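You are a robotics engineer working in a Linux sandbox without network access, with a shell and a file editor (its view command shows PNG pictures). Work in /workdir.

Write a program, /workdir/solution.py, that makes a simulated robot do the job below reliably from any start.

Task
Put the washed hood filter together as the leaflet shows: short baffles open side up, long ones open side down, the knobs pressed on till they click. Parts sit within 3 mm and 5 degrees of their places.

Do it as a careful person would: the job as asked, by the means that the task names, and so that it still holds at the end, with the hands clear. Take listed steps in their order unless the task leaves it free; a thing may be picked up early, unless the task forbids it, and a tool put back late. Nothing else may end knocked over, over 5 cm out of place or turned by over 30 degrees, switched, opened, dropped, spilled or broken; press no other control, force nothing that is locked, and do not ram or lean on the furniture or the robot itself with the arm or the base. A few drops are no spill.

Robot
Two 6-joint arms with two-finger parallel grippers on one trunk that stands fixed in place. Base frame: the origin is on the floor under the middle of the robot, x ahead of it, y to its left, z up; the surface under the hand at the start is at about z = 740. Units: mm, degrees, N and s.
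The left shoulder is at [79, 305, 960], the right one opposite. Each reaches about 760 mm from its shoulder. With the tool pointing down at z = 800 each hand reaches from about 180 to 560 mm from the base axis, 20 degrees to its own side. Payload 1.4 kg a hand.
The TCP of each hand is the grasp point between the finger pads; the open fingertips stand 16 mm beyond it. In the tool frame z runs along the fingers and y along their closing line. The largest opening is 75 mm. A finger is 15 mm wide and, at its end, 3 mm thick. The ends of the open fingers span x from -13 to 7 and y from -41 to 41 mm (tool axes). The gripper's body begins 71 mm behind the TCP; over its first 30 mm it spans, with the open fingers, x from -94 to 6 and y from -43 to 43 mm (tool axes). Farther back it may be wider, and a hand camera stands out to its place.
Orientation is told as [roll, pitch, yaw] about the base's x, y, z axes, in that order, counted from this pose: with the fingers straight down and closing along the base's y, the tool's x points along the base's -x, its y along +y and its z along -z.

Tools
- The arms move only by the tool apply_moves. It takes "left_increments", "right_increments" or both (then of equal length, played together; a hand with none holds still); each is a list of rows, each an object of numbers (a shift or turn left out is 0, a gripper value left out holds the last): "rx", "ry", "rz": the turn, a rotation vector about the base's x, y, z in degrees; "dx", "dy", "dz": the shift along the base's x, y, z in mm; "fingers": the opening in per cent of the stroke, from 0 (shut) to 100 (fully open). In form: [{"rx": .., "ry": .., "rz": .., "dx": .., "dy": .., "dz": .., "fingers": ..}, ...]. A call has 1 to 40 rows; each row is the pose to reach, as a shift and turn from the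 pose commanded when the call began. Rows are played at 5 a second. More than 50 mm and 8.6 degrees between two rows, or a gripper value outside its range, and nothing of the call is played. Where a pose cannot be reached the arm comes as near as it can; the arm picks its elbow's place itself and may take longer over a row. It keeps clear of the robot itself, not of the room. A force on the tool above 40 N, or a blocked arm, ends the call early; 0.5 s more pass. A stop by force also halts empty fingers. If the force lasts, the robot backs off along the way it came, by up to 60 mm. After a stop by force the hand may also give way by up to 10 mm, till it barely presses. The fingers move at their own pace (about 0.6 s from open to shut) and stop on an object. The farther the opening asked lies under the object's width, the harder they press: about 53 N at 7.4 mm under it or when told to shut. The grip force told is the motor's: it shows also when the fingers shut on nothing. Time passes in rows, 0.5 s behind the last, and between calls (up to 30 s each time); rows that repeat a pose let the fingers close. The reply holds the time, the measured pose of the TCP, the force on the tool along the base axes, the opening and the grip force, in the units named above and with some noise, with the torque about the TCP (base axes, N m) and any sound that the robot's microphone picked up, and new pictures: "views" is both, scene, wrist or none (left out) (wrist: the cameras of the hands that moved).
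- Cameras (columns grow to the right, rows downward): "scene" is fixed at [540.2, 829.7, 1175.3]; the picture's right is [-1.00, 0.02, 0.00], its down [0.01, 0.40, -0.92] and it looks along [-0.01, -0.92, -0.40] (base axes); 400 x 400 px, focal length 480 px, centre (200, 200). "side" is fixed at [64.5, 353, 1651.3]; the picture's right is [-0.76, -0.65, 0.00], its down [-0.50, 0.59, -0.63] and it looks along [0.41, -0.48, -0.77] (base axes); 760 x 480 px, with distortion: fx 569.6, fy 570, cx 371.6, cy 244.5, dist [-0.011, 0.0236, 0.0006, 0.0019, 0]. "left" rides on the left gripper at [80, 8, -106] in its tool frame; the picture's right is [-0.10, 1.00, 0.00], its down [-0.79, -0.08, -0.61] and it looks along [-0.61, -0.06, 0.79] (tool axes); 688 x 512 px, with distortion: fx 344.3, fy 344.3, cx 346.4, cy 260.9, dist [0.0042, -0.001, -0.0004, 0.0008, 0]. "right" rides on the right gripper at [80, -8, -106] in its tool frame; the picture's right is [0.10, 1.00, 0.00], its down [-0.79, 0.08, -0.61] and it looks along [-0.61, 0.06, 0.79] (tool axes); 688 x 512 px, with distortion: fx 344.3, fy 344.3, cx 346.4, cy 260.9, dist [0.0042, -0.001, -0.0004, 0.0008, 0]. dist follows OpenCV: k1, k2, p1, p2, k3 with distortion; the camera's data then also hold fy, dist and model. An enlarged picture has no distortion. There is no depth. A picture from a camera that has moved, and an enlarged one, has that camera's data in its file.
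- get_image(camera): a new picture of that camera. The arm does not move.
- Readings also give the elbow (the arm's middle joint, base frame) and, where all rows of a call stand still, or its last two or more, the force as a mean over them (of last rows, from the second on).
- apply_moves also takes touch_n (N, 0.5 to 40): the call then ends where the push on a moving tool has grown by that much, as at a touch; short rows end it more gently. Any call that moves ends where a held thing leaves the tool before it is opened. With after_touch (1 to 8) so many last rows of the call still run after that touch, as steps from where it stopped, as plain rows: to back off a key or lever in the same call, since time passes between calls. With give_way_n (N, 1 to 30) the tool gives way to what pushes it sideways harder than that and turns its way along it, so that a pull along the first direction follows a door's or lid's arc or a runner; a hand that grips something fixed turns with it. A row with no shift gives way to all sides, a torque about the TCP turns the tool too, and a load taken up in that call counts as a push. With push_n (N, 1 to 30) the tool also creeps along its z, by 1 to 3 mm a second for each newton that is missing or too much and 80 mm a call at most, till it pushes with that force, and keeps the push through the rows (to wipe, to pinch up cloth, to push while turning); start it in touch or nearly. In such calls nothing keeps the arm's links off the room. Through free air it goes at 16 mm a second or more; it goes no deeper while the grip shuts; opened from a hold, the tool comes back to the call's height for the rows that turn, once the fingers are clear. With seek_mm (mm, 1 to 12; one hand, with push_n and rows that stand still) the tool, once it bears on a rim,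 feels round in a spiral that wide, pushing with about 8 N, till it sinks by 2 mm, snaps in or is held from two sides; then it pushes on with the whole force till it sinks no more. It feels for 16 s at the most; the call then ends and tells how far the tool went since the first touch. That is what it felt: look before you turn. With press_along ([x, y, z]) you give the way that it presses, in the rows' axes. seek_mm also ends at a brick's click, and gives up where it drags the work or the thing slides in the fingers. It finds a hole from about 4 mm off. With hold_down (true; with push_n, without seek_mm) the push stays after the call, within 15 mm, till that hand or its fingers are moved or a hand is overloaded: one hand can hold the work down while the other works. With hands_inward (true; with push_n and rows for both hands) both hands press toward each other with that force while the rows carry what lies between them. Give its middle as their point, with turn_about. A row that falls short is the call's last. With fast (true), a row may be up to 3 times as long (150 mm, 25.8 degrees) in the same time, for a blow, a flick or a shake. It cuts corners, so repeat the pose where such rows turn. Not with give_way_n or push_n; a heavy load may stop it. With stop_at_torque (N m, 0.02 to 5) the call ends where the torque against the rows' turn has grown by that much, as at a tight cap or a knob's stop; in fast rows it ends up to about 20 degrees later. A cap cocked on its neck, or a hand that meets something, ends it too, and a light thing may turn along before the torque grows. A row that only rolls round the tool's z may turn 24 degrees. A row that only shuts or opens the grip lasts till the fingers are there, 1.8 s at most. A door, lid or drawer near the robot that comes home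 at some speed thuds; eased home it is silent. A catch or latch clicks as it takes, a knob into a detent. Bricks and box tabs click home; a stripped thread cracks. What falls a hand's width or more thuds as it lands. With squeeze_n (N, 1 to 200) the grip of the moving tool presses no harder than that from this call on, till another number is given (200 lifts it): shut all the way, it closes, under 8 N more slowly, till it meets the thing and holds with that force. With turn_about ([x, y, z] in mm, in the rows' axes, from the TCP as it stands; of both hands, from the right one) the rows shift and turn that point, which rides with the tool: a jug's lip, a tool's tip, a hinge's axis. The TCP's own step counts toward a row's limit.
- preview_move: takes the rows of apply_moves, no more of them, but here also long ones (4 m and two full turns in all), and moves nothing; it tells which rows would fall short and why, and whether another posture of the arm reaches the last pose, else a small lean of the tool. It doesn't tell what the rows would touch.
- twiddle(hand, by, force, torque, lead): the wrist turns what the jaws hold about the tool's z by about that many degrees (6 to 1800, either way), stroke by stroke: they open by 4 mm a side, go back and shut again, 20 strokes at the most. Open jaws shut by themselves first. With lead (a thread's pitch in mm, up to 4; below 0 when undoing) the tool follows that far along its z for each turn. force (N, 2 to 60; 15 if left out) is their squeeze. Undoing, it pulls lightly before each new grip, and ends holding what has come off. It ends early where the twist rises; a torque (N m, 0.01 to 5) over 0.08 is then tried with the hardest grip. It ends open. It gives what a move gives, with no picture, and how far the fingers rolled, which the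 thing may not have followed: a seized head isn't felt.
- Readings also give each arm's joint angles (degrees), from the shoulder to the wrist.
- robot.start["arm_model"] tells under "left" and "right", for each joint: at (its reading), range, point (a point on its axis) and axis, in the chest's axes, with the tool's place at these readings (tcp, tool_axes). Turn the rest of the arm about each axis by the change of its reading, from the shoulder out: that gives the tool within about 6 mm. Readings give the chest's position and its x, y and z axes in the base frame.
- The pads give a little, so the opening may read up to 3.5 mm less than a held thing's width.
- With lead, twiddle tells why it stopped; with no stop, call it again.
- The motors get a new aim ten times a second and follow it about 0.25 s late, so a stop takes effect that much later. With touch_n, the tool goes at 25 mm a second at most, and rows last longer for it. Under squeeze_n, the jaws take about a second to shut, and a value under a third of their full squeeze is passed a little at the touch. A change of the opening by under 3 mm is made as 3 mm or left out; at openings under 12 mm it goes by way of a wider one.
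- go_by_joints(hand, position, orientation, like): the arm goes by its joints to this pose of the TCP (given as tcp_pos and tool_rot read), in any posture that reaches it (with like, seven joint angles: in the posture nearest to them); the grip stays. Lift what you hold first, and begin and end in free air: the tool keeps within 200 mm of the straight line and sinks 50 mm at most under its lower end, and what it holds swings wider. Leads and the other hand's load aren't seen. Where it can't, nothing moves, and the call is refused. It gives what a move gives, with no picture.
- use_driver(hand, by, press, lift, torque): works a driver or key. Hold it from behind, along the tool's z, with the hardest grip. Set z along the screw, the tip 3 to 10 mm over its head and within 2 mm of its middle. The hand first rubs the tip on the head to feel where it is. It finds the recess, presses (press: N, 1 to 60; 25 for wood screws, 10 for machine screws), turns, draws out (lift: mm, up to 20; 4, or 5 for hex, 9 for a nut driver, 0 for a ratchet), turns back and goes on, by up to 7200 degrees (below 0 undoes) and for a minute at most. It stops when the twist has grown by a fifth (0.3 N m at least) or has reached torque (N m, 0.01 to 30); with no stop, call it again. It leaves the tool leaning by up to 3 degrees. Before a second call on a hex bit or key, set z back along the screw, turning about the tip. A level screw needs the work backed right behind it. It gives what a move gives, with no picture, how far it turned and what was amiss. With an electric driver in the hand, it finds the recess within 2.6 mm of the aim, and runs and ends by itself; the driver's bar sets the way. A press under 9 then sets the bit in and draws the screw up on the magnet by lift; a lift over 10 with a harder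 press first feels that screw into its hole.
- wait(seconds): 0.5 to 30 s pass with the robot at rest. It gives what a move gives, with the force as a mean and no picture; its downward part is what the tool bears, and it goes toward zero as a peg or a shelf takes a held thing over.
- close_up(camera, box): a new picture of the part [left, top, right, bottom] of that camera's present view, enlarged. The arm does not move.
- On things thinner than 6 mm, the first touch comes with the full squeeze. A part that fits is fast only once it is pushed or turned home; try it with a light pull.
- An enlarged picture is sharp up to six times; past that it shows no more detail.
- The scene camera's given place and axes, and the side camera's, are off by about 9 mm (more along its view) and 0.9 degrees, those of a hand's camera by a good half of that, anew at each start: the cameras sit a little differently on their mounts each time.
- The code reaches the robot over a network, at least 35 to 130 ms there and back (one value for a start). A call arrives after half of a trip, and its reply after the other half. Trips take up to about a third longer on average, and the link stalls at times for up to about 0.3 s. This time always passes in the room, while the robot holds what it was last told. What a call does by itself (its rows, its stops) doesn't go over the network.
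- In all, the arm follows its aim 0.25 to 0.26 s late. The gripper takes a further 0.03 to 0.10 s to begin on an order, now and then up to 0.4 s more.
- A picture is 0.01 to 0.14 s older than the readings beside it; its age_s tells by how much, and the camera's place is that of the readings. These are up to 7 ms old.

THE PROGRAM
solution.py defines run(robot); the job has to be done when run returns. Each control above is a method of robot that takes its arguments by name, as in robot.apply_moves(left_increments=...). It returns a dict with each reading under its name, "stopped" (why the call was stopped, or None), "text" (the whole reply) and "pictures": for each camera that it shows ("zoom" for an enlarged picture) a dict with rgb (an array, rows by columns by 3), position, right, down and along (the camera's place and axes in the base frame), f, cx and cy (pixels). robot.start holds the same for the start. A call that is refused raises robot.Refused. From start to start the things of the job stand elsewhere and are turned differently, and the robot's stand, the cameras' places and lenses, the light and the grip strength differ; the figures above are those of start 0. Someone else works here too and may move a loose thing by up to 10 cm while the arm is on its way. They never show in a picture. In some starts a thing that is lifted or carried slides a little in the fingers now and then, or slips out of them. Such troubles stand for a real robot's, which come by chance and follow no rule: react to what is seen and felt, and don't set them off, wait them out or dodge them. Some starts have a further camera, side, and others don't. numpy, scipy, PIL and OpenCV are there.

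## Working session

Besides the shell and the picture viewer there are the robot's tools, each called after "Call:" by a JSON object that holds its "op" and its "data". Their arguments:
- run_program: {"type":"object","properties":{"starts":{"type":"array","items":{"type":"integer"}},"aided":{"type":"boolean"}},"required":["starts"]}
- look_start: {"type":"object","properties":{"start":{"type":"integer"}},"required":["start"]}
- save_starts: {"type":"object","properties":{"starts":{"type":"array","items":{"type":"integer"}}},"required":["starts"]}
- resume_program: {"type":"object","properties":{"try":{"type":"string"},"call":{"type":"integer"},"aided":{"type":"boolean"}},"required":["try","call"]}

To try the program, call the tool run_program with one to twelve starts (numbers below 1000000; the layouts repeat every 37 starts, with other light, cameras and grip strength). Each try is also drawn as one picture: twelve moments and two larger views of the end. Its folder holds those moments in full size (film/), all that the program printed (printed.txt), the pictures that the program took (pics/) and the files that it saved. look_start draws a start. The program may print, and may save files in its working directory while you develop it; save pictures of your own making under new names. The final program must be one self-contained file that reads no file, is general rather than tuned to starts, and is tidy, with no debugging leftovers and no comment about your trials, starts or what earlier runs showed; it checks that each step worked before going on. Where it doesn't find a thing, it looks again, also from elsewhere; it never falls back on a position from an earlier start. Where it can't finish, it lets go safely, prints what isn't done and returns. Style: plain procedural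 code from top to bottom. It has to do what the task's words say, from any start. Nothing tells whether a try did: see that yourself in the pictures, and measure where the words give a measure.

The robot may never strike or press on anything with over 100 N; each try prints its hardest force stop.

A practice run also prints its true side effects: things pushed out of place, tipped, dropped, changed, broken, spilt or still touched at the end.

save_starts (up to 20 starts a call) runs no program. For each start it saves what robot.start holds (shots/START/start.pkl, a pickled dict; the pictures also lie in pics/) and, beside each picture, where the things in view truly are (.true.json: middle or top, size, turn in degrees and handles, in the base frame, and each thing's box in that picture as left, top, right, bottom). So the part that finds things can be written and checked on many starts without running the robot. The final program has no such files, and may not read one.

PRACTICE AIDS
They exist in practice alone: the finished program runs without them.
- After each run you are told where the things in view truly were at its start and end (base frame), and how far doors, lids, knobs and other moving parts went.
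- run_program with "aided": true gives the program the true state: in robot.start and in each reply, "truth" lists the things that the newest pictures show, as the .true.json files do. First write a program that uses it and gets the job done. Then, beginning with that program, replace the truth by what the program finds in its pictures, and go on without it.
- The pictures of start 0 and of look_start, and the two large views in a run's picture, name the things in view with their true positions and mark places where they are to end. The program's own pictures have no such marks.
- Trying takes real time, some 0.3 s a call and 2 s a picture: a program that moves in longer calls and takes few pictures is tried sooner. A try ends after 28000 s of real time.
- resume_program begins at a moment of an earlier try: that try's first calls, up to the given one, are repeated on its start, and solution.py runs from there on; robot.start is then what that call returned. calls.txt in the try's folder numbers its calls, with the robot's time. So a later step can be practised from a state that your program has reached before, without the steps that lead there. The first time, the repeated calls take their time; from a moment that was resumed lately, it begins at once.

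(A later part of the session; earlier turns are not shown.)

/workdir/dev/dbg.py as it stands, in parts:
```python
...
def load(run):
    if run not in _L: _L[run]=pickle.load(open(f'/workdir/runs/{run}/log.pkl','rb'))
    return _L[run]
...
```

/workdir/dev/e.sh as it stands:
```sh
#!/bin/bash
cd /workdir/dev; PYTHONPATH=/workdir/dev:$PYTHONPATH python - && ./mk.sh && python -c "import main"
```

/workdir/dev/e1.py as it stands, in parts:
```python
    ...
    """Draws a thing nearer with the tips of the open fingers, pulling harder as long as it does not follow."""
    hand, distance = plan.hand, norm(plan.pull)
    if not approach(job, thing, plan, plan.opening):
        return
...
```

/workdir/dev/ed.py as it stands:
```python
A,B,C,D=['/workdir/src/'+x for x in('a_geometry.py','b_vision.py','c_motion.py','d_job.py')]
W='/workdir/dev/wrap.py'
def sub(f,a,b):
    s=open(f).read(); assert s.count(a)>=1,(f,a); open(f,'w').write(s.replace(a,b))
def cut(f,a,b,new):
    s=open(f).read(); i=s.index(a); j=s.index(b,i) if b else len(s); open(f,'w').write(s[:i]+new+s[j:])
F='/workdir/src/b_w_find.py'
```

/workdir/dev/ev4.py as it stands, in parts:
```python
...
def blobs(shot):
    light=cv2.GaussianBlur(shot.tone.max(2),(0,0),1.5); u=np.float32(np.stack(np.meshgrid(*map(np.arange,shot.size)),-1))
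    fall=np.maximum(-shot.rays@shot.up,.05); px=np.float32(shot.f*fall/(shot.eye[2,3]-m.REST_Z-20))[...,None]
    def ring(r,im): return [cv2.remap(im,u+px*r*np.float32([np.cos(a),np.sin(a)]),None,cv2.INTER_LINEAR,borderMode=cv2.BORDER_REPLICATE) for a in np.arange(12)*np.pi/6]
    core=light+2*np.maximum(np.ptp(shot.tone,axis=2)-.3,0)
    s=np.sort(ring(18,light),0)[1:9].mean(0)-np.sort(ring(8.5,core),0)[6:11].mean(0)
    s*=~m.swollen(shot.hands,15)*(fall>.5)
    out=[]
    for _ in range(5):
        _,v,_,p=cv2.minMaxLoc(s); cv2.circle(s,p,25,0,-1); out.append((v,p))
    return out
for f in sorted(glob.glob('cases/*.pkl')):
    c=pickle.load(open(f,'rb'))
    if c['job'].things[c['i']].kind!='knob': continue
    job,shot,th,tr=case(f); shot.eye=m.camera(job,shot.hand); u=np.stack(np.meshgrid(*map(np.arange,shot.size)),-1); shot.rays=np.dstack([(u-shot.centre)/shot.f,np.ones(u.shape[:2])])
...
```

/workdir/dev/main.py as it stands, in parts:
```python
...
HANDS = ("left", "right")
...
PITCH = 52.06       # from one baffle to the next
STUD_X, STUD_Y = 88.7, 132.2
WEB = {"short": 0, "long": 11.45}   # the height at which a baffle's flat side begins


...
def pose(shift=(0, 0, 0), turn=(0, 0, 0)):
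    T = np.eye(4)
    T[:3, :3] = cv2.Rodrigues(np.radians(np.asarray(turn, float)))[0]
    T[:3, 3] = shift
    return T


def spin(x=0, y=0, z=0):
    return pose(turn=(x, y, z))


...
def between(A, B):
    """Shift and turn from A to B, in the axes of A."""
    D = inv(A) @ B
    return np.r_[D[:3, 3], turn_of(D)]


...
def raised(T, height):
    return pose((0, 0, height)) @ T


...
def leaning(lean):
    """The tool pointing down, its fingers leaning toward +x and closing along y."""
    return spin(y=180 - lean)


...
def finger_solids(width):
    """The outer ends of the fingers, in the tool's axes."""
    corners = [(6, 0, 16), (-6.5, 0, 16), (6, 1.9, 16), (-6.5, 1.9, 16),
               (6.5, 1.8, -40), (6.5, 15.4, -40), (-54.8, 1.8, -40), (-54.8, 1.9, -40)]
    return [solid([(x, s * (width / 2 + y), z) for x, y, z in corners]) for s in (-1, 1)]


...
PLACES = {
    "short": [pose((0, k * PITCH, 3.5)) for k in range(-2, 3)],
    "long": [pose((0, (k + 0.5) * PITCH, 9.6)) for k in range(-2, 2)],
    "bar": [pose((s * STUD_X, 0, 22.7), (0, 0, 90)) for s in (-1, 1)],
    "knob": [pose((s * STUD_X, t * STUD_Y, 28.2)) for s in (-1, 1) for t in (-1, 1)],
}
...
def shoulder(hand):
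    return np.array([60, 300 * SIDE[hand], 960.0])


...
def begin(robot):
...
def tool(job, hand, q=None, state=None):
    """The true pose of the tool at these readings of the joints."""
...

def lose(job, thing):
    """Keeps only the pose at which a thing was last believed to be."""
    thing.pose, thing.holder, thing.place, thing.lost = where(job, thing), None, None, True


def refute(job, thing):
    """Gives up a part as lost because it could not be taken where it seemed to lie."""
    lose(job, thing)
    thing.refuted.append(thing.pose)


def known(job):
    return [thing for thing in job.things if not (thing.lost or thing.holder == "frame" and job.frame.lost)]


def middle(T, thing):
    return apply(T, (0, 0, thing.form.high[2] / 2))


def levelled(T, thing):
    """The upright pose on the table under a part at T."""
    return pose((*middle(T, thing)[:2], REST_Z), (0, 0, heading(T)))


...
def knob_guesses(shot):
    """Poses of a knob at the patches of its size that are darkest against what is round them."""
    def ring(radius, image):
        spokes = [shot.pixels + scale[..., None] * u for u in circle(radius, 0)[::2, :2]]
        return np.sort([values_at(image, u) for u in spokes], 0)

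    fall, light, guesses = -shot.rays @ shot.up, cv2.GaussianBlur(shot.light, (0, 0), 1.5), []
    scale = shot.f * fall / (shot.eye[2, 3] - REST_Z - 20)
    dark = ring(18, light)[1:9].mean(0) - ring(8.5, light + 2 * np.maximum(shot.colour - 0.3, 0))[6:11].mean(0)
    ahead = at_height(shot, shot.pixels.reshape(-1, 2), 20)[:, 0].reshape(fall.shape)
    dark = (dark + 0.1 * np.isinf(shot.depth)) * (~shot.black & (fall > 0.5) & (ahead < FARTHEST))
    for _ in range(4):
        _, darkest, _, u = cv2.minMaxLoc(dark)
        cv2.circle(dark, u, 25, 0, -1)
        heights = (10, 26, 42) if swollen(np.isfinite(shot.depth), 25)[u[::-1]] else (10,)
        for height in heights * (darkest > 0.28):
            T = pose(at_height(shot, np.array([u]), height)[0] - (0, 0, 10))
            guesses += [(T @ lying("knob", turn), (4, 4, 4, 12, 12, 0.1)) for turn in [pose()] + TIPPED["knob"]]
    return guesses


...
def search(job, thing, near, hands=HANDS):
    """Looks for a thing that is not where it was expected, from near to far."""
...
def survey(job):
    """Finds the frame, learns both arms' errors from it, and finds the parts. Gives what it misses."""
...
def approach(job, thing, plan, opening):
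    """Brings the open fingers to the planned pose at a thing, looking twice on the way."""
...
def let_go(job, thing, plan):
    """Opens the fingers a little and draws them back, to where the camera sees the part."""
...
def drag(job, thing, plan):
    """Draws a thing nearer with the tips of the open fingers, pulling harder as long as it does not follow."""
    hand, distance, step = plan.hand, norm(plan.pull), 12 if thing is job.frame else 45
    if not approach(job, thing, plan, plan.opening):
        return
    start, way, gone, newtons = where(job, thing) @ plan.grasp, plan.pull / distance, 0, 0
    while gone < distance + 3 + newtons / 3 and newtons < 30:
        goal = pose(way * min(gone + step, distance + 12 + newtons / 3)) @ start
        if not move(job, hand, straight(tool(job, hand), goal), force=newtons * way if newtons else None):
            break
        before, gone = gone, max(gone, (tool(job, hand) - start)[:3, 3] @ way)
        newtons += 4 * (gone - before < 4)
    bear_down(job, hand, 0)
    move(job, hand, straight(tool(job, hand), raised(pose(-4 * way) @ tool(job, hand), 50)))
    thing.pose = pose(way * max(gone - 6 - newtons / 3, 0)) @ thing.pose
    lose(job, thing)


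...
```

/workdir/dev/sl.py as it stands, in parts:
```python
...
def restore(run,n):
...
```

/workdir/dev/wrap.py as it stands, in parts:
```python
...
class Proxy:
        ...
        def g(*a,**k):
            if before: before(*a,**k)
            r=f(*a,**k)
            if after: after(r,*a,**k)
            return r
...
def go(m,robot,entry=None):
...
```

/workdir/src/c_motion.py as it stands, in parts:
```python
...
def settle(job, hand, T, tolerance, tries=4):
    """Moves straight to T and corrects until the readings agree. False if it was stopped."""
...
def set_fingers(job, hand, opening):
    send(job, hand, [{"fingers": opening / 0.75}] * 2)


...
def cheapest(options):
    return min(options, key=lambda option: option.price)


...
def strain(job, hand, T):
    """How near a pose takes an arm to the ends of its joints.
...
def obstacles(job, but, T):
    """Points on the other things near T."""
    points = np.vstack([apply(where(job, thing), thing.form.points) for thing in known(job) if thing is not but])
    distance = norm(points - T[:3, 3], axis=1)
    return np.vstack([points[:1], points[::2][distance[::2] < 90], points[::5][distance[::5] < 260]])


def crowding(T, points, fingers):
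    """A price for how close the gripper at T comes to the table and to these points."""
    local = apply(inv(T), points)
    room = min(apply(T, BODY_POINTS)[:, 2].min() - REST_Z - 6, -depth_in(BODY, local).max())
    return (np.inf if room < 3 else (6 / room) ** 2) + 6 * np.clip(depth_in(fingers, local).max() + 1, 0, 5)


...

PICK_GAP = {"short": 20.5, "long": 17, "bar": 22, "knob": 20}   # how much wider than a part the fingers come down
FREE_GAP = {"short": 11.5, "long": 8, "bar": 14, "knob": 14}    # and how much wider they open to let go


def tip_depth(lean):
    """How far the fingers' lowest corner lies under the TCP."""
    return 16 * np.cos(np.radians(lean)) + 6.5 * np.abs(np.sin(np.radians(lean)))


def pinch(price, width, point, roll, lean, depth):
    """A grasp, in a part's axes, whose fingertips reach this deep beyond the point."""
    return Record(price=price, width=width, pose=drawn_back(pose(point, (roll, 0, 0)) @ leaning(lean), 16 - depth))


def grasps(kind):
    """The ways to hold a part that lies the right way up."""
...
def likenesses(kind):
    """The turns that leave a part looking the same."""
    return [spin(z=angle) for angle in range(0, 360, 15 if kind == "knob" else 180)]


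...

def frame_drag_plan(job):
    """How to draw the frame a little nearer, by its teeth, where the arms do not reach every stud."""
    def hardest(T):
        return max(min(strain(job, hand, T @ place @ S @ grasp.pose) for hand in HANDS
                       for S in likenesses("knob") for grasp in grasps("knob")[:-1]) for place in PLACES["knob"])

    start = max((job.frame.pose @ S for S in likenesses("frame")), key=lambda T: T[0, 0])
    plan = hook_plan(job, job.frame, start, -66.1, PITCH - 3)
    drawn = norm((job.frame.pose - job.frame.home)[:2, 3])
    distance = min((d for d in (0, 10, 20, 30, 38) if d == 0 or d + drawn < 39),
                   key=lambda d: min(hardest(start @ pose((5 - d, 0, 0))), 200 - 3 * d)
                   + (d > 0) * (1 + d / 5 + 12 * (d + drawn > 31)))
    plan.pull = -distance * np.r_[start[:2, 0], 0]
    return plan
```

```bash
cd /workdir; cp -r src src_038; cat > dev/extra.py <<'X'
def _prices(job):
    say=job.robot.log['say']
    knob=[t for t in job.things if t.kind=='knob'][0]
    say(f"FRAME {between(np.eye(4),job.frame.pose)} moved {between(job.frame.home,job.frame.pose)}")
    for P in PLACES['knob']:
        T=job.frame.pose@P
        for h in HANDS:
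            d=norm((T[:3,3]-shoulder(h))[:2])
            if d<725 and d>630 and T[0,3]>620:
                say(f"  {h} {T[:2,3]} d={d:.0f} strain {np.array([min(strain(job,h,T@S@g.pose) for S in likenesses('knob')) for g in grasps('knob')])}")
def _run(robot):
    job=begin(robot); survey(job); _prices(job)
    for _ in range(5):
        plan = swing_plan(job)
        if plan is None: break
        robot.log['say'](f"SWING {plan.hand} g={plan.grasp[:3,3]} z={plan.grasp[:3,2]*10} price {plan.price:.1f} by {between(job.frame.pose,plan.swing@job.frame.pose)}")
        swing_frame(job, plan)
        search(job, job.frame, job.frame.pose[:3, 3]); _prices(job)
X
dev/e.sh <<'X'
from ed import *
s=open('/workdir/src/c_motion.py').read()
i=s.index('def frame_drag_plan')
s=s[:i]+'''def hardship(job, frame):
    """How hard the arms find it to reach the far studs, and a little beyond, with the frame at this pose."""
    def price(hand, T):
        easiest = min(strain(job, hand, T @ S @ grasp.pose) for S in likenesses("knob") for grasp in grasps("knob")[:-1])
        return min(easiest, max(10, norm((T[:3, 3] - shoulder(hand))[:2]) - 660))

    studs = [frame @ pose((7, 0, 0)) @ place for place in PLACES["knob"] if place[0, 3] > 0]
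    return sum(min(price(hand, T) for hand in HANDS) for T in studs)


def swing_plan(job):
    """How to take the frame by one rail and swing it nearer about the other. None if it is best left as it is."""
    frame, plans = job.frame, []
    start = max((frame.pose @ S for S in likenesses("frame")), key=lambda T: T[0, 0])
    for side in (-1, 1):
        pivot, rail = start @ pose((0, -side * STUD_Y, 0)), start @ pose((-35, side * STUD_Y, 0))
        points, holds = obstacles(job, frame, rail), []
        for hand, lean in product(HANDS, (10, 20, 28, 35, 40, 45)):
            T = rail @ pinch(0, RAIL, (-11 * np.sin(np.radians(lean)), 0, 3 + tip_depth(lean)), 0, lean, 16).pose
            price = strain(job, hand, raised(T, 10)) + crowding(T, points, finger_solids(RAIL + PICK_GAP["frame"]))
            holds.append(Record(price=price + lean / 40, hand=hand, width=RAIL, grasp=inv(frame.pose) @ T))
        hold = cheapest(holds)
        for angle in (3, 5, 7, 9):
            swing = pivot @ spin(z=side * angle) @ inv(pivot)
            moved = between(frame.home, swing @ frame.pose)
            if norm(moved[:2]) < 40 and abs(moved[5]) < 13 and hold.price < np.inf:
                plans.append(Record(**vars(hold) | {"price": hardship(job, swing @ start) + angle / 4, "swing": swing}))
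    return cheapest(plans) if plans and cheapest(plans).price + 1.5 < hardship(job, start) else None
'''
open('/workdir/src/c_motion.py','w').write(s)
sub(A,'STUD_X, STUD_Y = 88.7, 132.2\n','STUD_X, STUD_Y = 88.7, 132.2\nRAIL = 20.2         # the width of the two rails that carry the studs\n')
sub(C,'''PICK_GAP = {"short": 20.5, "long": 17, "bar": 22, "knob": 20}   # how much wider than a part the fingers come down
FREE_GAP = {"short": 11.5, "long": 8, "bar": 14, "knob": 14}    # and how much wider they open to let go
''','''# How much wider than a thing the fingers come down, and how much wider they open to let go.
PICK_GAP = {"frame": 22, "short": 20.5, "long": 17, "bar": 22, "knob": 20}
FREE_GAP = {"frame": 22, "short": 11.5, "long": 8, "bar": 14, "knob": 14}
''')
sub(D,'''    hand, distance, step = plan.hand, norm(plan.pull), 12 if thing is job.frame else 45
''','''    hand, distance = plan.hand, norm(plan.pull)
''')
sub(D,'min(gone + step, distance','min(gone + 45, distance')
sub(D,'''    lose(job, thing)


# ---------------------------------------------------------------- the job
''','''    lose(job, thing)


def swing_frame(job, plan):
    """Takes the frame by a rail, lifts that end a little, and sets it down nearer."""
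    frame, hand = job.frame, plan.hand
    if not approach(job, frame, plan, plan.width + PICK_GAP["frame"]):
        return
    set_fingers(job, hand, 0)
    if holds(job, plan):
        start = tool(job, hand)
        end = plan.swing @ start
        if settle(job, hand, raised(start, 8), 4, 2) and settle(job, hand, raised(end, 8), 4, 3):
            settle(job, hand, end, 3, 2)
        frame.pose = levelled(tool(job, hand) @ inv(start) @ frame.pose, frame)
    let_go(job, frame, plan)
    lose(job, frame)


# ---------------------------------------------------------------- the job
''')
sub(D,'''    for _ in range(4):
        plan = frame_drag_plan(job)
        if not plan.pull.any():
            break
        drag(job, job.frame, plan)
''','''    for _ in range(5):
        plan = swing_plan(job)
        if plan is None:
            break
        swing_frame(job, plan)
''')
X
grep -n "def levelled" -A12 src/*.py; grep -n "def lose" -A14 src/*.py; grep -n "def lying" -A8 src/*.py; grep -n "def between" -A6 src/*.py; grep -n "def find_frame" -A32 src/*.py
cd dev; cat > sw.py <<'X'
from sl import *
for run,n in (('040_start29',26),('040_start33',26)):
    L=load(run); n=max(k for k in L['snaps'] if k<=n); job,shot=restore(run,n); job.frame.home=job.frame.pose
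    for t in job.things: t.lost=False
    for r in range(4):
        t0=time.time(); p=m.swing_plan(job)
        print(run,round(time.time()-t0,1),p and (p.hand,p.grasp[:3,3],p.grasp[:3,2],round(p.price,1),m.between(job.frame.home,p.swing@job.frame.pose)))
        if not p: break
        job.frame.pose=p.swing@job.frame.pose
X
python sw.py
```

```text
src/b_vision.py:334:def levelled(T, thing):
src/b_vision.py-335-    """The upright pose on the table under a part at T."""
src/b_vision.py-336-    return pose((*middle(T, thing)[:2], REST_Z), (0, 0, heading(T)))
src/b_vision.py-337-
src/b_vision.py-338-
src/b_vision.py-339-def covers(job, thing, point, margin=8):
src/b_vision.py-340-    """Whether a point lies over or under a thing that stands upright."""
src/b_vision.py-341-    T = where(job, thing)
src/b_vision.py-342-    return bool((np.abs(apply(inv(T), (*point[:2], T[2, 3]))[:2]) < thing.form.high[:2] + margin).all())
src/b_vision.py-343-
src/b_vision.py-344-
src/b_vision.py-345-def listen(job, reply):
src/b_vision.py-346-    job.heard += "".join(line for line in reply["text"].splitlines() if line.startswith("heard"))
src/b_vision.py:315:def lose(job, thing):
src/b_vision.py-316-    """Keeps only the pose at which a thing was last believed to be."""
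src/b_vision.py-317-    thing.pose, thing.holder, thing.place, thing.lost = where(job, thing), None, None, True
src/b_vision.py-318-
src/b_vision.py-319-
src/b_vision.py-320-def refute(job, thing):
src/b_vision.py-321-    """Gives up a part as lost because it could not be taken where it seemed to lie."""
src/b_vision.py-322-    lose(job, thing)
src/b_vision.py-323-    thing.refuted.append(thing.pose)
src/b_vision.py-324-
src/b_vision.py-325-
src/b_vision.py-326-def known(job):
src/b_vision.py-327-    return [thing for thing in job.things if not (thing.lost or thing.holder == "frame" and job.frame.lost)]
src/b_vision.py-328-
src/b_vision.py-329-
src/a_geometry.py:206:def lying(kind, turn):
src/a_geometry.py-207-    """The pose of a part that is turned like this and rests on the origin."""
src/a_geometry.py-208-    corners = apply(turn, SHAPES[kind].corners)
src/a_geometry.py-209-    return pose((*-(corners.min(0) + corners.max(0))[:2] / 2, -corners[:, 2].min())) @ turn
src/a_geometry.py-210-
src/a_geometry.py-211-
src/a_geometry.py-212-# ---------------------------------------------------------------- the arms
src/a_geometry.py-213-
src/a_geometry.py-214-LINKS = np.array([(0, 0, 0), (20, 0, 0), (0, 0, 264), (245, 0, 60), (74, 0, 0), (0, 0, 0)], float)
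src/a_geometry.py:48:def between(A, B):
src/a_geometry.py-49-    """Shift and turn from A to B, in the axes of A."""
src/a_geometry.py-50-    D = inv(A) @ B
src/a_geometry.py-51-    return np.r_[D[:3, 3], turn_of(D)]
src/a_geometry.py-52-
src/a_geometry.py-53-
src/a_geometry.py-54-def apply(T, points):
src/b_vision.py:407:def find_frame(job, shot):
src/b_vision.py-408-    """Enters the frame if the picture shows it. The camera may still be tilted some degrees from its reading."""
src/b_vision.py-409-    frame, screens, spots = job.frame, screens_in(job, shot, []), []
src/b_vision.py-410-    for tilt in (-6, -3, 0, 3, 6):
src/b_vision.py-411-        eye = camera(job, shot.hand) @ spin(x=tilt)
src/b_vision.py-412-        spots += [(score, inv(eye) @ T, T) for score, T in spot(shot, eye, "frame", screens, 0.4)]
src/b_vision.py-413-    inside = [thing for thing in job.things if thing.holder == "frame"]
src/b_vision.py-414-    prior = np.diag(np.square([10, 10, 12, 3, 3, 3]))
src/b_vision.py-415-    for _, seen_at, T in sorted(spots, key=lambda s: -s[0])[:6]:
src/b_vision.py-416-        if frame.pose is not None and T[:3, 0] @ frame.pose[:3, 0] < 0:
src/b_vision.py-417-            seen_at, T = seen_at @ spin(z=180), T @ spin(z=180)
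src/b_vision.py-418-        found = Record(pose=seen_at)
src/b_vision.py-419-        for spread in (prior, prior / 9):
src/b_vision.py-420-            contents = [(thing.form.solids, found.pose @ thing.pose, 0.7) for thing in inside]
src/b_vision.py-421-            found = fit(shot, frame.form, found.pose, spread, screens + contents)
src/b_vision.py-422-        if found.score > 0.68 * job.arms[shot.hand].clarity:
src/b_vision.py-423-            suppose(job, frame, T, (40, 40, 0.3, 0.2, 0.1, 8) if frame.pose is None else (40, 40, 2, 1, 1, 8))
src/b_vision.py-424-            frame.lost = not track(job, shot, frame, found)
src/b_vision.py-425-            if not frame.lost:
src/b_vision.py-426-                return
src/b_vision.py-427-
src/b_vision.py-428-
src/b_vision.py-429-def enter_parts(job, shot):
src/b_vision.py-430-    """Enters the parts that the picture shows on their trays. Where two kinds fit, the better match stays."""
src/b_vision.py-431-    eye, screens, spots = camera(job, shot.hand), screens_in(job, shot, []), []
src/b_vision.py-432-    for kind in PLACES:
src/b_vision.py-433-        least, unseen = {"bar": (0.68, 0.5), "knob": (0.7, 0)}.get(kind, (0.76, -1))
src/b_vision.py-434-        spots += [(score, kind, T) for score, T in spot(shot, eye, kind, screens, least, unseen)]
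src/b_vision.py-435-    for score, kind, T in sorted(spots, key=lambda s: -s[0]):
src/b_vision.py-436-        there = [thing for thing in known(job) if covers(job, thing, T[:3, 3])]
src/b_vision.py-437-        new = next((thing for thing in job.things if thing.kind == kind and thing.pose is None), None)
src/b_vision.py-438-        if there and there[0].kind == kind:
src/b_vision.py-439-            there[0].match = max(there[0].match, score)
Traceback (most recent call last):
  File "/workdir/dev/sw.py", line 6, in <module>
    t0=time.time(); p=m.swing_plan(job)
                      ~~~~~~~~~~~~^^^^^
  File "/workdir/dev/main.py", line 1334, in swing_plan
    points, holds = obstacles(job, frame, rail), []
                    ~~~~~~~~~^^^^^^^^^^^^^^^^^^
  File "/workdir/dev/main.py", line 1085, in obstacles
    points = np.vstack([apply(where(job, thing), thing.form.points) for thing in known(job) if thing is not but])
                        ~~~~~^^^^^^^^^^^^^^^^^^^^^^^^^^^^^^^^^^^^^^
  File "/workdir/dev/main.py", line 55, in apply
    return np.asarray(points, float) @ T[:3, :3].T + T[:3, 3]
                                       ~^^^^^^^^
TypeError: 'NoneType' object is not subscriptable
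```

```bash
cd /workdir/dev; sed -i 's/    for t in job.things: t.lost=False/    job.frame.lost=False/' sw.py; python sw.py
```

```text
040_start29 3.2 ('left', array([-42.07, 132.2 ,  19.43]), array([ 0.64, -0.  , -0.77]), np.float64(55.9), array([-20.68,  -1.63,   0.  ,   0.  ,  -0.  ,   9.  ]))
040_start29 1.7 ('right', array([ -40.16, -132.2 ,   20.18]), array([ 0.47,  0.  , -0.88]), np.float64(17.2), array([-32.14,  -2.93,   0.  ,   0.  ,  -0.  ,   4.  ]))
040_start29 1.1 ('left', array([-41.31, 132.2 ,  19.83]), array([ 0.57,  0.  , -0.82]), np.float64(2.7), array([-39.03,  -3.6 ,   0.  ,   0.  ,   0.  ,   7.  ]))
040_start29 0.1 None
040_start33 3.0 ('right', array([ -41.31, -132.2 ,   19.83]), array([ 0.57, -0.  , -0.82]), np.float64(17.9), array([-20.68,   1.63,  -0.  ,   0.  ,  -0.  ,  -9.  ]))
040_start33 1.7 ('right', array([ -40.16, -132.2 ,   20.18]), array([ 0.47,  0.  , -0.88]), np.float64(2.6), array([-27.49,   2.89,   0.  ,   0.  ,  -0.  , -12.  ]))
040_start33 1.3 None
```

Call:
{"op": "run_program", "data": {"starts": [29,33], "aided": true}}

```text
start 29: the program ran to its end; ended at 156 s after 65 calls; force stops 0; side effects: none; picture: runs/041_start29/film.png
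truly, at the start (base frame, mm): filter frame middle [652.0, -66.0, 763.0], turned 94.0 degrees; short baffle middle [427.0, 303.0, 750.0], turned -4.0 degrees; short baffle middle [490.0, 302.0, 750.0], turned -6.0 degrees; short baffle middle [553.0, 292.0, 750.0], turned -4.0 degrees; short baffle middle [616.0, 290.0, 750.0], turned -6.0 degrees; short baffle middle [678.0, 281.0, 750.0], turned -4.0 degrees; long baffle middle [509.0, -432.0, 750.0], turned 10.0 degrees; long baffle middle [570.0, -416.0, 750.0], turned 12.0 degrees; long baffle middle [633.0, -409.0, 750.0], turned 10.0 degrees; long baffle middle [694.0, -393.0, 750.0], turned 12.0 degrees; clamp bar middle [396.0, -68.0, 762.0], turned -89.0 degrees; clamp bar middle [444.0, -67.0, 762.0], turned -89.0 degrees; black snap knob middle [432.0, -362.0, 754.0], turned -79.0 degrees; black snap knob middle [442.0, -415.0, 754.0], turned -79.0 degrees; black snap knob middle [451.0, -468.0, 754.0], turned -79.0 degrees; black snap knob middle [461.0, -521.0, 754.0], turned -79.0 degrees
truly, at the end (base frame, mm): filter frame middle [614.0, -67.0, 763.0], turned 99.0 degrees; short baffle middle [427.0, 303.0, 750.0], turned -4.0 degrees; short baffle middle [490.0, 302.0, 750.0], turned -6.0 degrees; short baffle middle [553.0, 292.0, 750.0], turned -4.0 degrees; short baffle middle [616.0, 290.0, 750.0], turned -6.0 degrees; short baffle middle [678.0, 281.0, 750.0], turned -4.0 degrees; long baffle middle [509.0, -432.0, 750.0], turned 10.0 degrees; long baffle middle [570.0, -416.0, 750.0], turned 12.0 degrees; long baffle middle [633.0, -409.0, 750.0], turned 10.0 degrees; long baffle middle [694.0, -393.0, 750.0], turned 12.0 degrees; clamp bar middle [396.0, -68.0, 762.0], turned -89.0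 degrees; clamp bar middle [444.0, -67.0, 762.0], turned -89.0 degrees; black snap knob middle [432.0, -362.0, 754.0], turned -79.0 degrees; black snap knob middle [442.0, -415.0, 754.0], turned -79.0 degrees; black snap knob middle [451.0, -468.0, 754.0], turned -79.0 degrees; black snap knob middle [461.0, -521.0, 754.0], turned -79.0 degrees
res  calls 65 real 257 in calls 192 cpu 65

start 33: the program ran to its end; ended at 166 s after 69 calls; force stops 0; side effects: none; picture: runs/041_start33/film.png
truly, at the start (base frame, mm): filter frame middle [643.0, 20.0, 763.0], turned -84.0 degrees; short baffle middle [426.0, 368.0, 750.0], turned -3.0 degrees; short baffle middle [489.0, 368.0, 750.0], turned -5.0 degrees; short baffle middle [552.0, 359.0, 750.0], turned -3.0 degrees; short baffle middle [615.0, 359.0, 750.0], turned -5.0 degrees; short baffle middle [677.0, 350.0, 750.0], turned -3.0 degrees; long baffle middle [483.0, -325.0, 750.0], turned -1.0 degrees; long baffle middle [546.0, -321.0, 750.0], turned 1.0 degrees; long baffle middle [609.0, -325.0, 750.0], turned -1.0 degrees; long baffle middle [672.0, -321.0, 750.0], turned 1.0 degrees; clamp bar middle [411.0, 0.0, 762.0], turned -90.0 degrees; clamp bar middle [459.0, 0.0, 762.0], turned -90.0 degrees; black snap knob middle [420.0, -241.0, 754.0], turned -90.0 degrees; black snap knob middle [420.0, -295.0, 754.0], turned -90.0 degrees; black snap knob middle [420.0, -349.0, 754.0], turned -90.0 degrees; black snap knob middle [420.0, -403.0, 754.0], turned -90.0 degrees
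truly, at the end (base frame, mm): filter frame middle [605.0, 20.0, 763.0], turned -95.0 degrees; short baffle middle [426.0, 368.0, 750.0], turned -3.0 degrees; short baffle middle [489.0, 368.0, 750.0], turned -5.0 degrees; short baffle middle [552.0, 359.0, 750.0], turned -3.0 degrees; short baffle middle [615.0, 359.0, 750.0], turned -5.0 degrees; short baffle middle [677.0, 350.0, 750.0], turned -3.0 degrees; long baffle middle [483.0, -325.0, 750.0], turned -1.0 degrees; long baffle middle [546.0, -321.0, 750.0], turned 1.0 degrees; long baffle middle [609.0, -325.0, 750.0], turned -1.0 degrees; long baffle middle [672.0, -321.0, 750.0], turned 1.0 degrees; clamp bar middle [411.0, 0.0, 762.0], turned -90.0 degrees; clamp bar middle [459.0, 0.0, 762.0], turned -90.0 degrees; black snap knob middle [420.0, -241.0, 754.0], turned -90.0 degrees; black snap knob middle [420.0, -295.0, 754.0], turned -90.0 degrees; black snap knob middle [420.0, -349.0, 754.0], turned -90.0 degrees; black snap knob middle [420.0, -403.0, 754.0], turned -90.0 degrees
res  calls 69 real 282 in calls 215 cpu 68
```

```bash
cd /workdir; for s in 29 33; do echo == $s; grep -v "^ *[0-9]* *#" runs/041_start$s/trace.txt | cut -c1-200 | sed -n '/SURVEY/,$p'; done
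```

```text
== 29
  26 SURVEY 0 f[658. -64.] s[558. 294.] s[620. 293.] s[682. 283.] s[433. 305.] s[496. 304.] l[ 514. -430.] l[ 576. -415.] l[ 699. -392.] l[ 638. -407.] b[450. -65.] b[402. -66.] k[ 438. -360.] k[ 447.
  26 FRAME [658.1 -64.  743.3  -0.1   0.4   3.5] moved [0. 0. 0. 0. 0. 0.]
  26   right [ 754.9 -190.5] d=704 strain [inf inf inf inf inf inf 1.2]
  26   left [738.8  73.4] d=716 strain [inf inf inf inf inf inf inf]
  26 SWING left g=[-42.1 132.2  19.4] z=[ 6.4  0.  -7.7] price 55.7 by [-20.7  -1.6  -0.    0.   -0.    9. ]
  32     settle n=3 [ 0.3 -0.6 -0.6]
  34     settle n=1 [-0.4  1.   0.6]
  37     settle n=2 [-0.2 -0.2 -6.9]
  39     TRIM left [ 0.3 -1.3 -1.4  1.8  1.   0.1]
  40     settle n=3 [-5.6  1.2 -2.3]
  41     TRIM left [ 0.3 -1.1 -1.7 -0.5  1.8 -0.2]
  42     TRIM left [ 0.3 -0.9 -1.2 -1.8  1.8 -0.3]
  42     settle n=2 [-4.1  1.6  0.6]
  44  SEARCH frame0 near [634.4 -64.  744. ]
  47   FOUND True [631.1 -66.3 743.3  -0.2   0.4  11.7]
  47 FRAME [631.1 -66.3 743.3  -0.2   0.4  11.7] moved [-27.1  -0.7  -0.2  -0.2   0.    8.2]
  47   right [ 745.  -177.6] d=696 strain [ inf  inf  inf  inf  inf 17.3  0.6]
  47   left [691.3  81.3] d=668 strain [inf inf inf inf inf 0.6 0.3]
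  47 SWING right g=[ -40.2 -132.2   20.2] z=[ 4.7 -0.  -8.8] price 4.0 by [-6.9  0.2  0.  -0.  -0.  -3. ]
  51     settle n=2 [-0.1  1.3 -0.4]
  54     settle n=2 [ 0.4 -0.2 -1. ]
  57     settle n=2 [ 0.3 -0.  -6.4]
  58     TRIM right [-0.1 -1.8  0.3  1.4 -0.  -0.1]
  59     TRIM right [-0.4 -1.8  0.4  1.2  0.3 -0.8]
  60     TRIM right [-0.6 -1.8  0.6  1.   0.4 -1.3]
  60     settle n=3 [-3.2  0.1 -5.2]
  61     TRIM right [-0.6 -1.8  0.2  1.   0.4 -1.6]
  61     settle n=1 [-2.5 -0.9  0.8]
  63  SEARCH frame0 near [621. -67. 744.]
  65   FOUND True [621.2 -65.6 743.7  -0.3   0.3   8.9]
  65 FRAME [621.2 -65.6 743.7  -0.3   0.3   8.9] moved [-37.    0.6   0.1  -0.2  -0.    5.4]
  65   right [ 729.4 -182.4] d=680 strain [inf inf inf inf inf 0.5 0.3]
  65   left [688.6  78.8] d=666 strain [inf inf inf inf inf 0.6 0.3]
== 33
  26 SURVEY 0 f[639.  27.] s[418. 373.] s[543. 365.] s[605. 365.] s[667. 358.] s[481. 373.] l[ 670. -315.] l[ 482. -319.] l[ 545. -315.] l[ 607. -319.] b[455.   5.] b[407.   5.] k[ 419. -291.] k[ 419.
  26 FRAME [639.   26.7 743.1  -0.1   0.5   6.4] moved [0. 0. 0. 0. 0. 0.]
  26   right [742.  -94.8] d=712 strain [inf inf inf inf inf inf inf]
  26   left [712.7 168. ] d=666 strain [inf inf inf inf 3.5 0.4 0.3]
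  26 SWING right g=[ -41.3 -132.2   19.8] z=[ 5.7 -0.  -8.2] price 18.4 by [-20.7   1.6   0.   -0.    0.   -9. ]
  29     settle n=1 [-0.2  0.7 -0. ]
  33     settle n=3 [0.8 0.1 0.3]
  36     settle n=2 [-0.3  0.1 -6.3]
  37     TRIM right [-0.1 -1.3 -0.6  1.8  0.5 -0.1]
  38     TRIM right [-0.3 -1.3 -1.4  1.8 -0.4 -0.3]
  39     TRIM right [-0.3 -1.3 -1.8  1.5 -0.9 -0. ]
  39     settle n=3 [-3.7  0.4 -1.7]
  40     TRIM right [-0.4 -1.3 -1.8  0.8 -1.3  0.2]
  41     settle n=2 [-2.9  0.3  2. ]
  43  SEARCH frame0 near [614.8  26.4 744. ]
  46   FOUND True [613.   30.  743.1   0.    0.8  -1.4]
  46 FRAME [613.   30.  743.1   0.    0.8  -1.4] moved [-25.5   6.2  -0.3   0.1   0.3  -7.8]
  46   right [ 698.7 -104.4] d=668 strain [inf inf inf inf inf 1.8 0.4]
  46   left [705.4 159.9] d=660 strain [inf inf inf inf 1.5 0.4 0.2]
  46 SWING right g=[ -40.2 -132.2   20.2] z=[ 4.7 -0.  -8.8] price 2.0 by [-6.9  0.2  0.   0.  -0.  -3. ]
  52     settle n=3 [-0.7  0.3 -0.7]
  56     settle n=3 [ 0.5  0.3 -0.2]
  59     settle n=2 [-0.4  0.7 -6.9]
  60     TRIM right [-0.2 -1.4 -0.4  1.8  0.3 -0.1]
  61     TRIM right [-0.3 -1.8 -0.3  1.3 -0.3 -0.2]
  62     TRIM right [-0.1 -1.8 -0.1  0.9 -0.5  0. ]
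  62     settle n=3 [-3.9  0.6 -3.5]
  63     TRIM right [-0.3 -1.8 -0.4  0.6 -0.7  0. ]
  64     settle n=2 [-2.9 -0.8  2.3]
  66  SEARCH frame0 near [602.9  28.  744. ]
  69   FOUND True [601.3  28.3 743.7  -0.    0.7  -4.2]
  69 FRAME [601.3  28.3 743.7  -0.    0.7  -4.2] moved [-37.3   5.7   0.2   0.1   0.2 -10.6]
  69   right [ 680.4 -110.1] d=649 strain [inf inf inf inf 1.5 0.4 0.2]
  69   left [699.9 153.5] d=656 strain [inf inf inf inf 1.  0.3 0.2]
```

```bash
cd /workdir; dev/e.sh <<'X'
from ed import *
s=open('/workdir/src/c_motion.py').read()
i=s.index('def hardship')
s=s[:i]+'''def hardship(job, frame):
    """How hard the arms find it to reach the far studs, and a little beyond, with the frame at this pose."""
    def price(hand, T):
        holds = [T @ S @ grasp.pose for S in likenesses("knob") for grasp in grasps("knob")[:-1]]
        distance = norm((T[:3, 3] - shoulder(hand))[:2])
        return min(min(strain(job, hand, hold) for hold in holds), max(10, distance - 660))

    studs = [frame @ pose((7, 0, 0)) @ place for place in PLACES["knob"] if place[0, 3] > 0]
    return sum(min(price(hand, T) for hand in HANDS) for T in studs)


def rail_plan(job, rail):
    """The cheapest way to take the frame by its rail at this pose."""
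    points, fingers, plans = obstacles(job, job.frame, rail), finger_solids(RAIL + PICK_GAP["frame"]), []
    for hand, lean in product(HANDS, (10, 20, 28, 35, 40, 45)):
        T = rail @ pose((-11 * np.sin(np.radians(lean)), 0, 3 + tip_depth(lean))) @ leaning(lean)
        price = strain(job, hand, raised(T, 10)) + crowding(T, points, fingers) + lean / 40
        plans.append(Record(price=price, hand=hand, width=RAIL, grasp=inv(job.frame.pose) @ T))
    return cheapest(plans)


def swing_plan(job):
    """How to take the frame by one rail and swing it nearer about the other. None if it is best left as it is."""
    frame = job.frame
    start = max((frame.pose @ S for S in likenesses("frame")), key=lambda T: T[0, 0])
    best, least = None, hardship(job, start) - 1.5
    for side, angle in product((-1, 1), (2, 3.5, 5, 7, 9)):
        pivot = start @ pose((0, -side * STUD_Y, 0))
        swing = pivot @ spin(z=side * angle) @ inv(pivot)
        moved = between(frame.home, swing @ frame.pose)
        if least > angle / 4 and norm(moved[:2]) < 37 and abs(moved[5]) < 13:
            plan = rail_plan(job, start @ pose((-35, side * STUD_Y, 0)))
            price = hardship(job, swing @ start) + angle / 4
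            if plan.price < np.inf and price < least:
                best, least, plan.swing = plan, price, swing
    return best
'''
open('/workdir/src/c_motion.py','w').write(s)
sub(D,'"""Draws a thing nearer with the tips','"""Draws a baffle nearer with the tips')
X
cd dev; python sw.py; cd ..; dev/build.sh; cp dev/main.py solution.py; awk 'length>120' solution.py; python -m pyflakes solution.py 2>/dev/null; wc -l solution.py; cp solution.py dev/cand_042.py
python - <<'X'
import glob,json,re
R={}
for f in glob.glob('/workdir/shots/*/*.true.json')+glob.glob('/workdir/shots/*/pics/*.true.json'):
    s=int(f.split('/')[3]); d=json.load(open(f)); 
    L=d if isinstance(d,list) else d.get('things',d)
    for t in L:
        if 'frame' in str(t.get('name','')): R[s%37]=t
import numpy as np
out=[]
for k,t in sorted(R.items()):
    p=t.get('middle'); a=np.radians((t.get('turn',t.get('turned',0)))%180-90)
    d=[min(np.hypot(p[0]+88.7*np.cos(a)-s*132*np.sin(a)-79,p[1]+88.7*np.sin(a)+s*132*np.cos(a)-y) for y in (305,-305)) for s in (-1,1)]
    out.append((round(max(d)),k,p[:2]))
print(sorted(out)[::-1])
X
```

```text
040_start29 3.7 ('left', array([-42.07, 132.2 ,  19.43]), array([ 0.64, -0.  , -0.77]), np.float64(1.3), array([-20.68,  -1.63,   0.  ,   0.  ,  -0.  ,   9.  ]))
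040_start29 2.5 ('right', array([ -40.16, -132.2 ,   20.18]), array([ 0.47,  0.  , -0.88]), np.float64(1.0), array([-32.14,  -2.93,   0.  ,   0.  ,  -0.  ,   4.  ]))
040_start29 1.1 ('left', array([-41.31, 132.2 ,  19.83]), array([ 0.57,  0.  , -0.82]), np.float64(1.2), array([-36.74,  -3.34,   0.  ,  -0.  ,  -0.  ,   6.  ]))
040_start29 0.4 None
040_start33 3.8 ('right', array([ -41.31, -132.2 ,   19.83]), array([ 0.57, -0.  , -0.82]), np.float64(1.2), array([-20.68,   1.63,  -0.  ,   0.  ,  -0.  ,  -9.  ]))
040_start33 2.1 ('right', array([ -40.16, -132.2 ,   20.18]), array([ 0.47,  0.  , -0.88]), np.float64(1.0), array([-28.61,   3.13,   0.  ,   0.  ,   0.  , -12.5 ]))
040_start33 0.3 None
1760 solution.py
Traceback (most recent call last):
  File "<stdin>", line 12, in <module>
  File "<stdin>", line 12, in <genexpr>
TypeError: 'NoneType' object is not subscriptable
```

```bash
cd /workdir; python - <<'X'
import glob,json,re,os
import numpy as np
f=glob.glob('/workdir/shots/*/*.true.json')+glob.glob('/workdir/shots/*/pics/*.true.json'); R={}
for g in f:
    d=json.load(open(g)); L=d if isinstance(d,list) else d.get('things',d)
    for t in L:
        if 'frame' in str(t.get('name','')): R[int(g.split('/')[3])%37]=t
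print(list(R.values())[0])
print(sorted({int(d.split('start')[1]) for d in os.listdir('runs') if 'start' in d}))
X
```

```text
{'name': 'filter frame', 'centre': [562.0, 50.0, 763.0], 'size': [284.0, 201.0, 38.0], 'yaw': -90.0, 'tilt': 0, 'foot_top_z': [744.0, 782.0], 'box': [-5, 274, 183, 404]}
[0, 1, 2, 3, 4, 5, 6, 7, 8, 9, 10, 11, 12, 13, 14, 15, 16, 17, 18, 19, 20, 21, 22, 23, 24, 25, 26, 27, 28, 29, 30, 31, 32, 33, 34, 35, 37, 38, 39, 41, 42, 43, 44, 46, 47, 48, 49, 51, 52, 54, 55, 76, 83, 84, 87, 89, 91, 93, 111, 112, 113, 115, 116, 117, 118, 120, 121, 123, 124, 125, 127, 128, 129, 130, 148, 150, 151, 154, 156, 159, 161, 162, 186, 188, 190, 192, 195, 197, 201, 203]
```

```bash
cd /workdir; python - <<'X'
import glob,json,re,os
import numpy as np
f=glob.glob('/workdir/shots/*/*.true.json')+glob.glob('/workdir/shots/*/pics/*.true.json'); R={}
for g in f:
    d=json.load(open(g)); L=d if isinstance(d,list) else d.get('things',d)
    for t in L:
        if 'frame' in str(t.get('name','')): R[int(g.split('/')[3])%37]=t
out=[]
for k,t in sorted(R.items()):
    p=t['centre']; a=np.radians(t['yaw']%180-90)
    d=[min(np.hypot(p[0]+88.7*np.cos(a)-s*132*np.sin(a)-79,p[1]+88.7*np.sin(a)+s*132*np.cos(a)-y) for y in (305,-305)) for s in (-1,1)]
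    out.append((round(max(d)),k,p[:2]))
print(sorted(out)[::-1])
X
cmp solution.py dev/main.py; tail -22 solution.py | head -5
```

```text
[(690, 14, [623.0, 96.0]), (666, 1, [614.0, -60.0]), (657, 11, [604.0, 31.0]), (641, 7, [592.0, 51.0]), (637, 18, [587.0, 82.0]), (637, 5, [598.0, 8.0]), (632, 0, [577.0, -62.0]), (623, 8, [570.0, 47.0]), (622, 12, [548.0, 109.0]), (614, 3, [562.0, 50.0]), (613, 9, [564.0, 42.0]), (611, 17, [526.0, 146.0]), (611, 15, [524.0, 114.0]), (605, 2, [538.0, 91.0]), (597, 19, [562.0, 0.0]), (594, 10, [548.0, 40.0]), (591, 6, [531.0, 44.0]), (585, 16, [537.0, -51.0]), (577, 13, [526.0, 11.0]), (574, 4, [525.0, -35.0])]
            for place in sorted(places, key=lambda P: -norm((job.frame.pose @ P)[:3, 3] - supply)):
                if not any(thing.place is place for thing in parts) and not fill(job, kind, place):
                    return f"a {NAMES[kind]} could not be brought to its place"
            if last_round or review(job, kind):
                break
```

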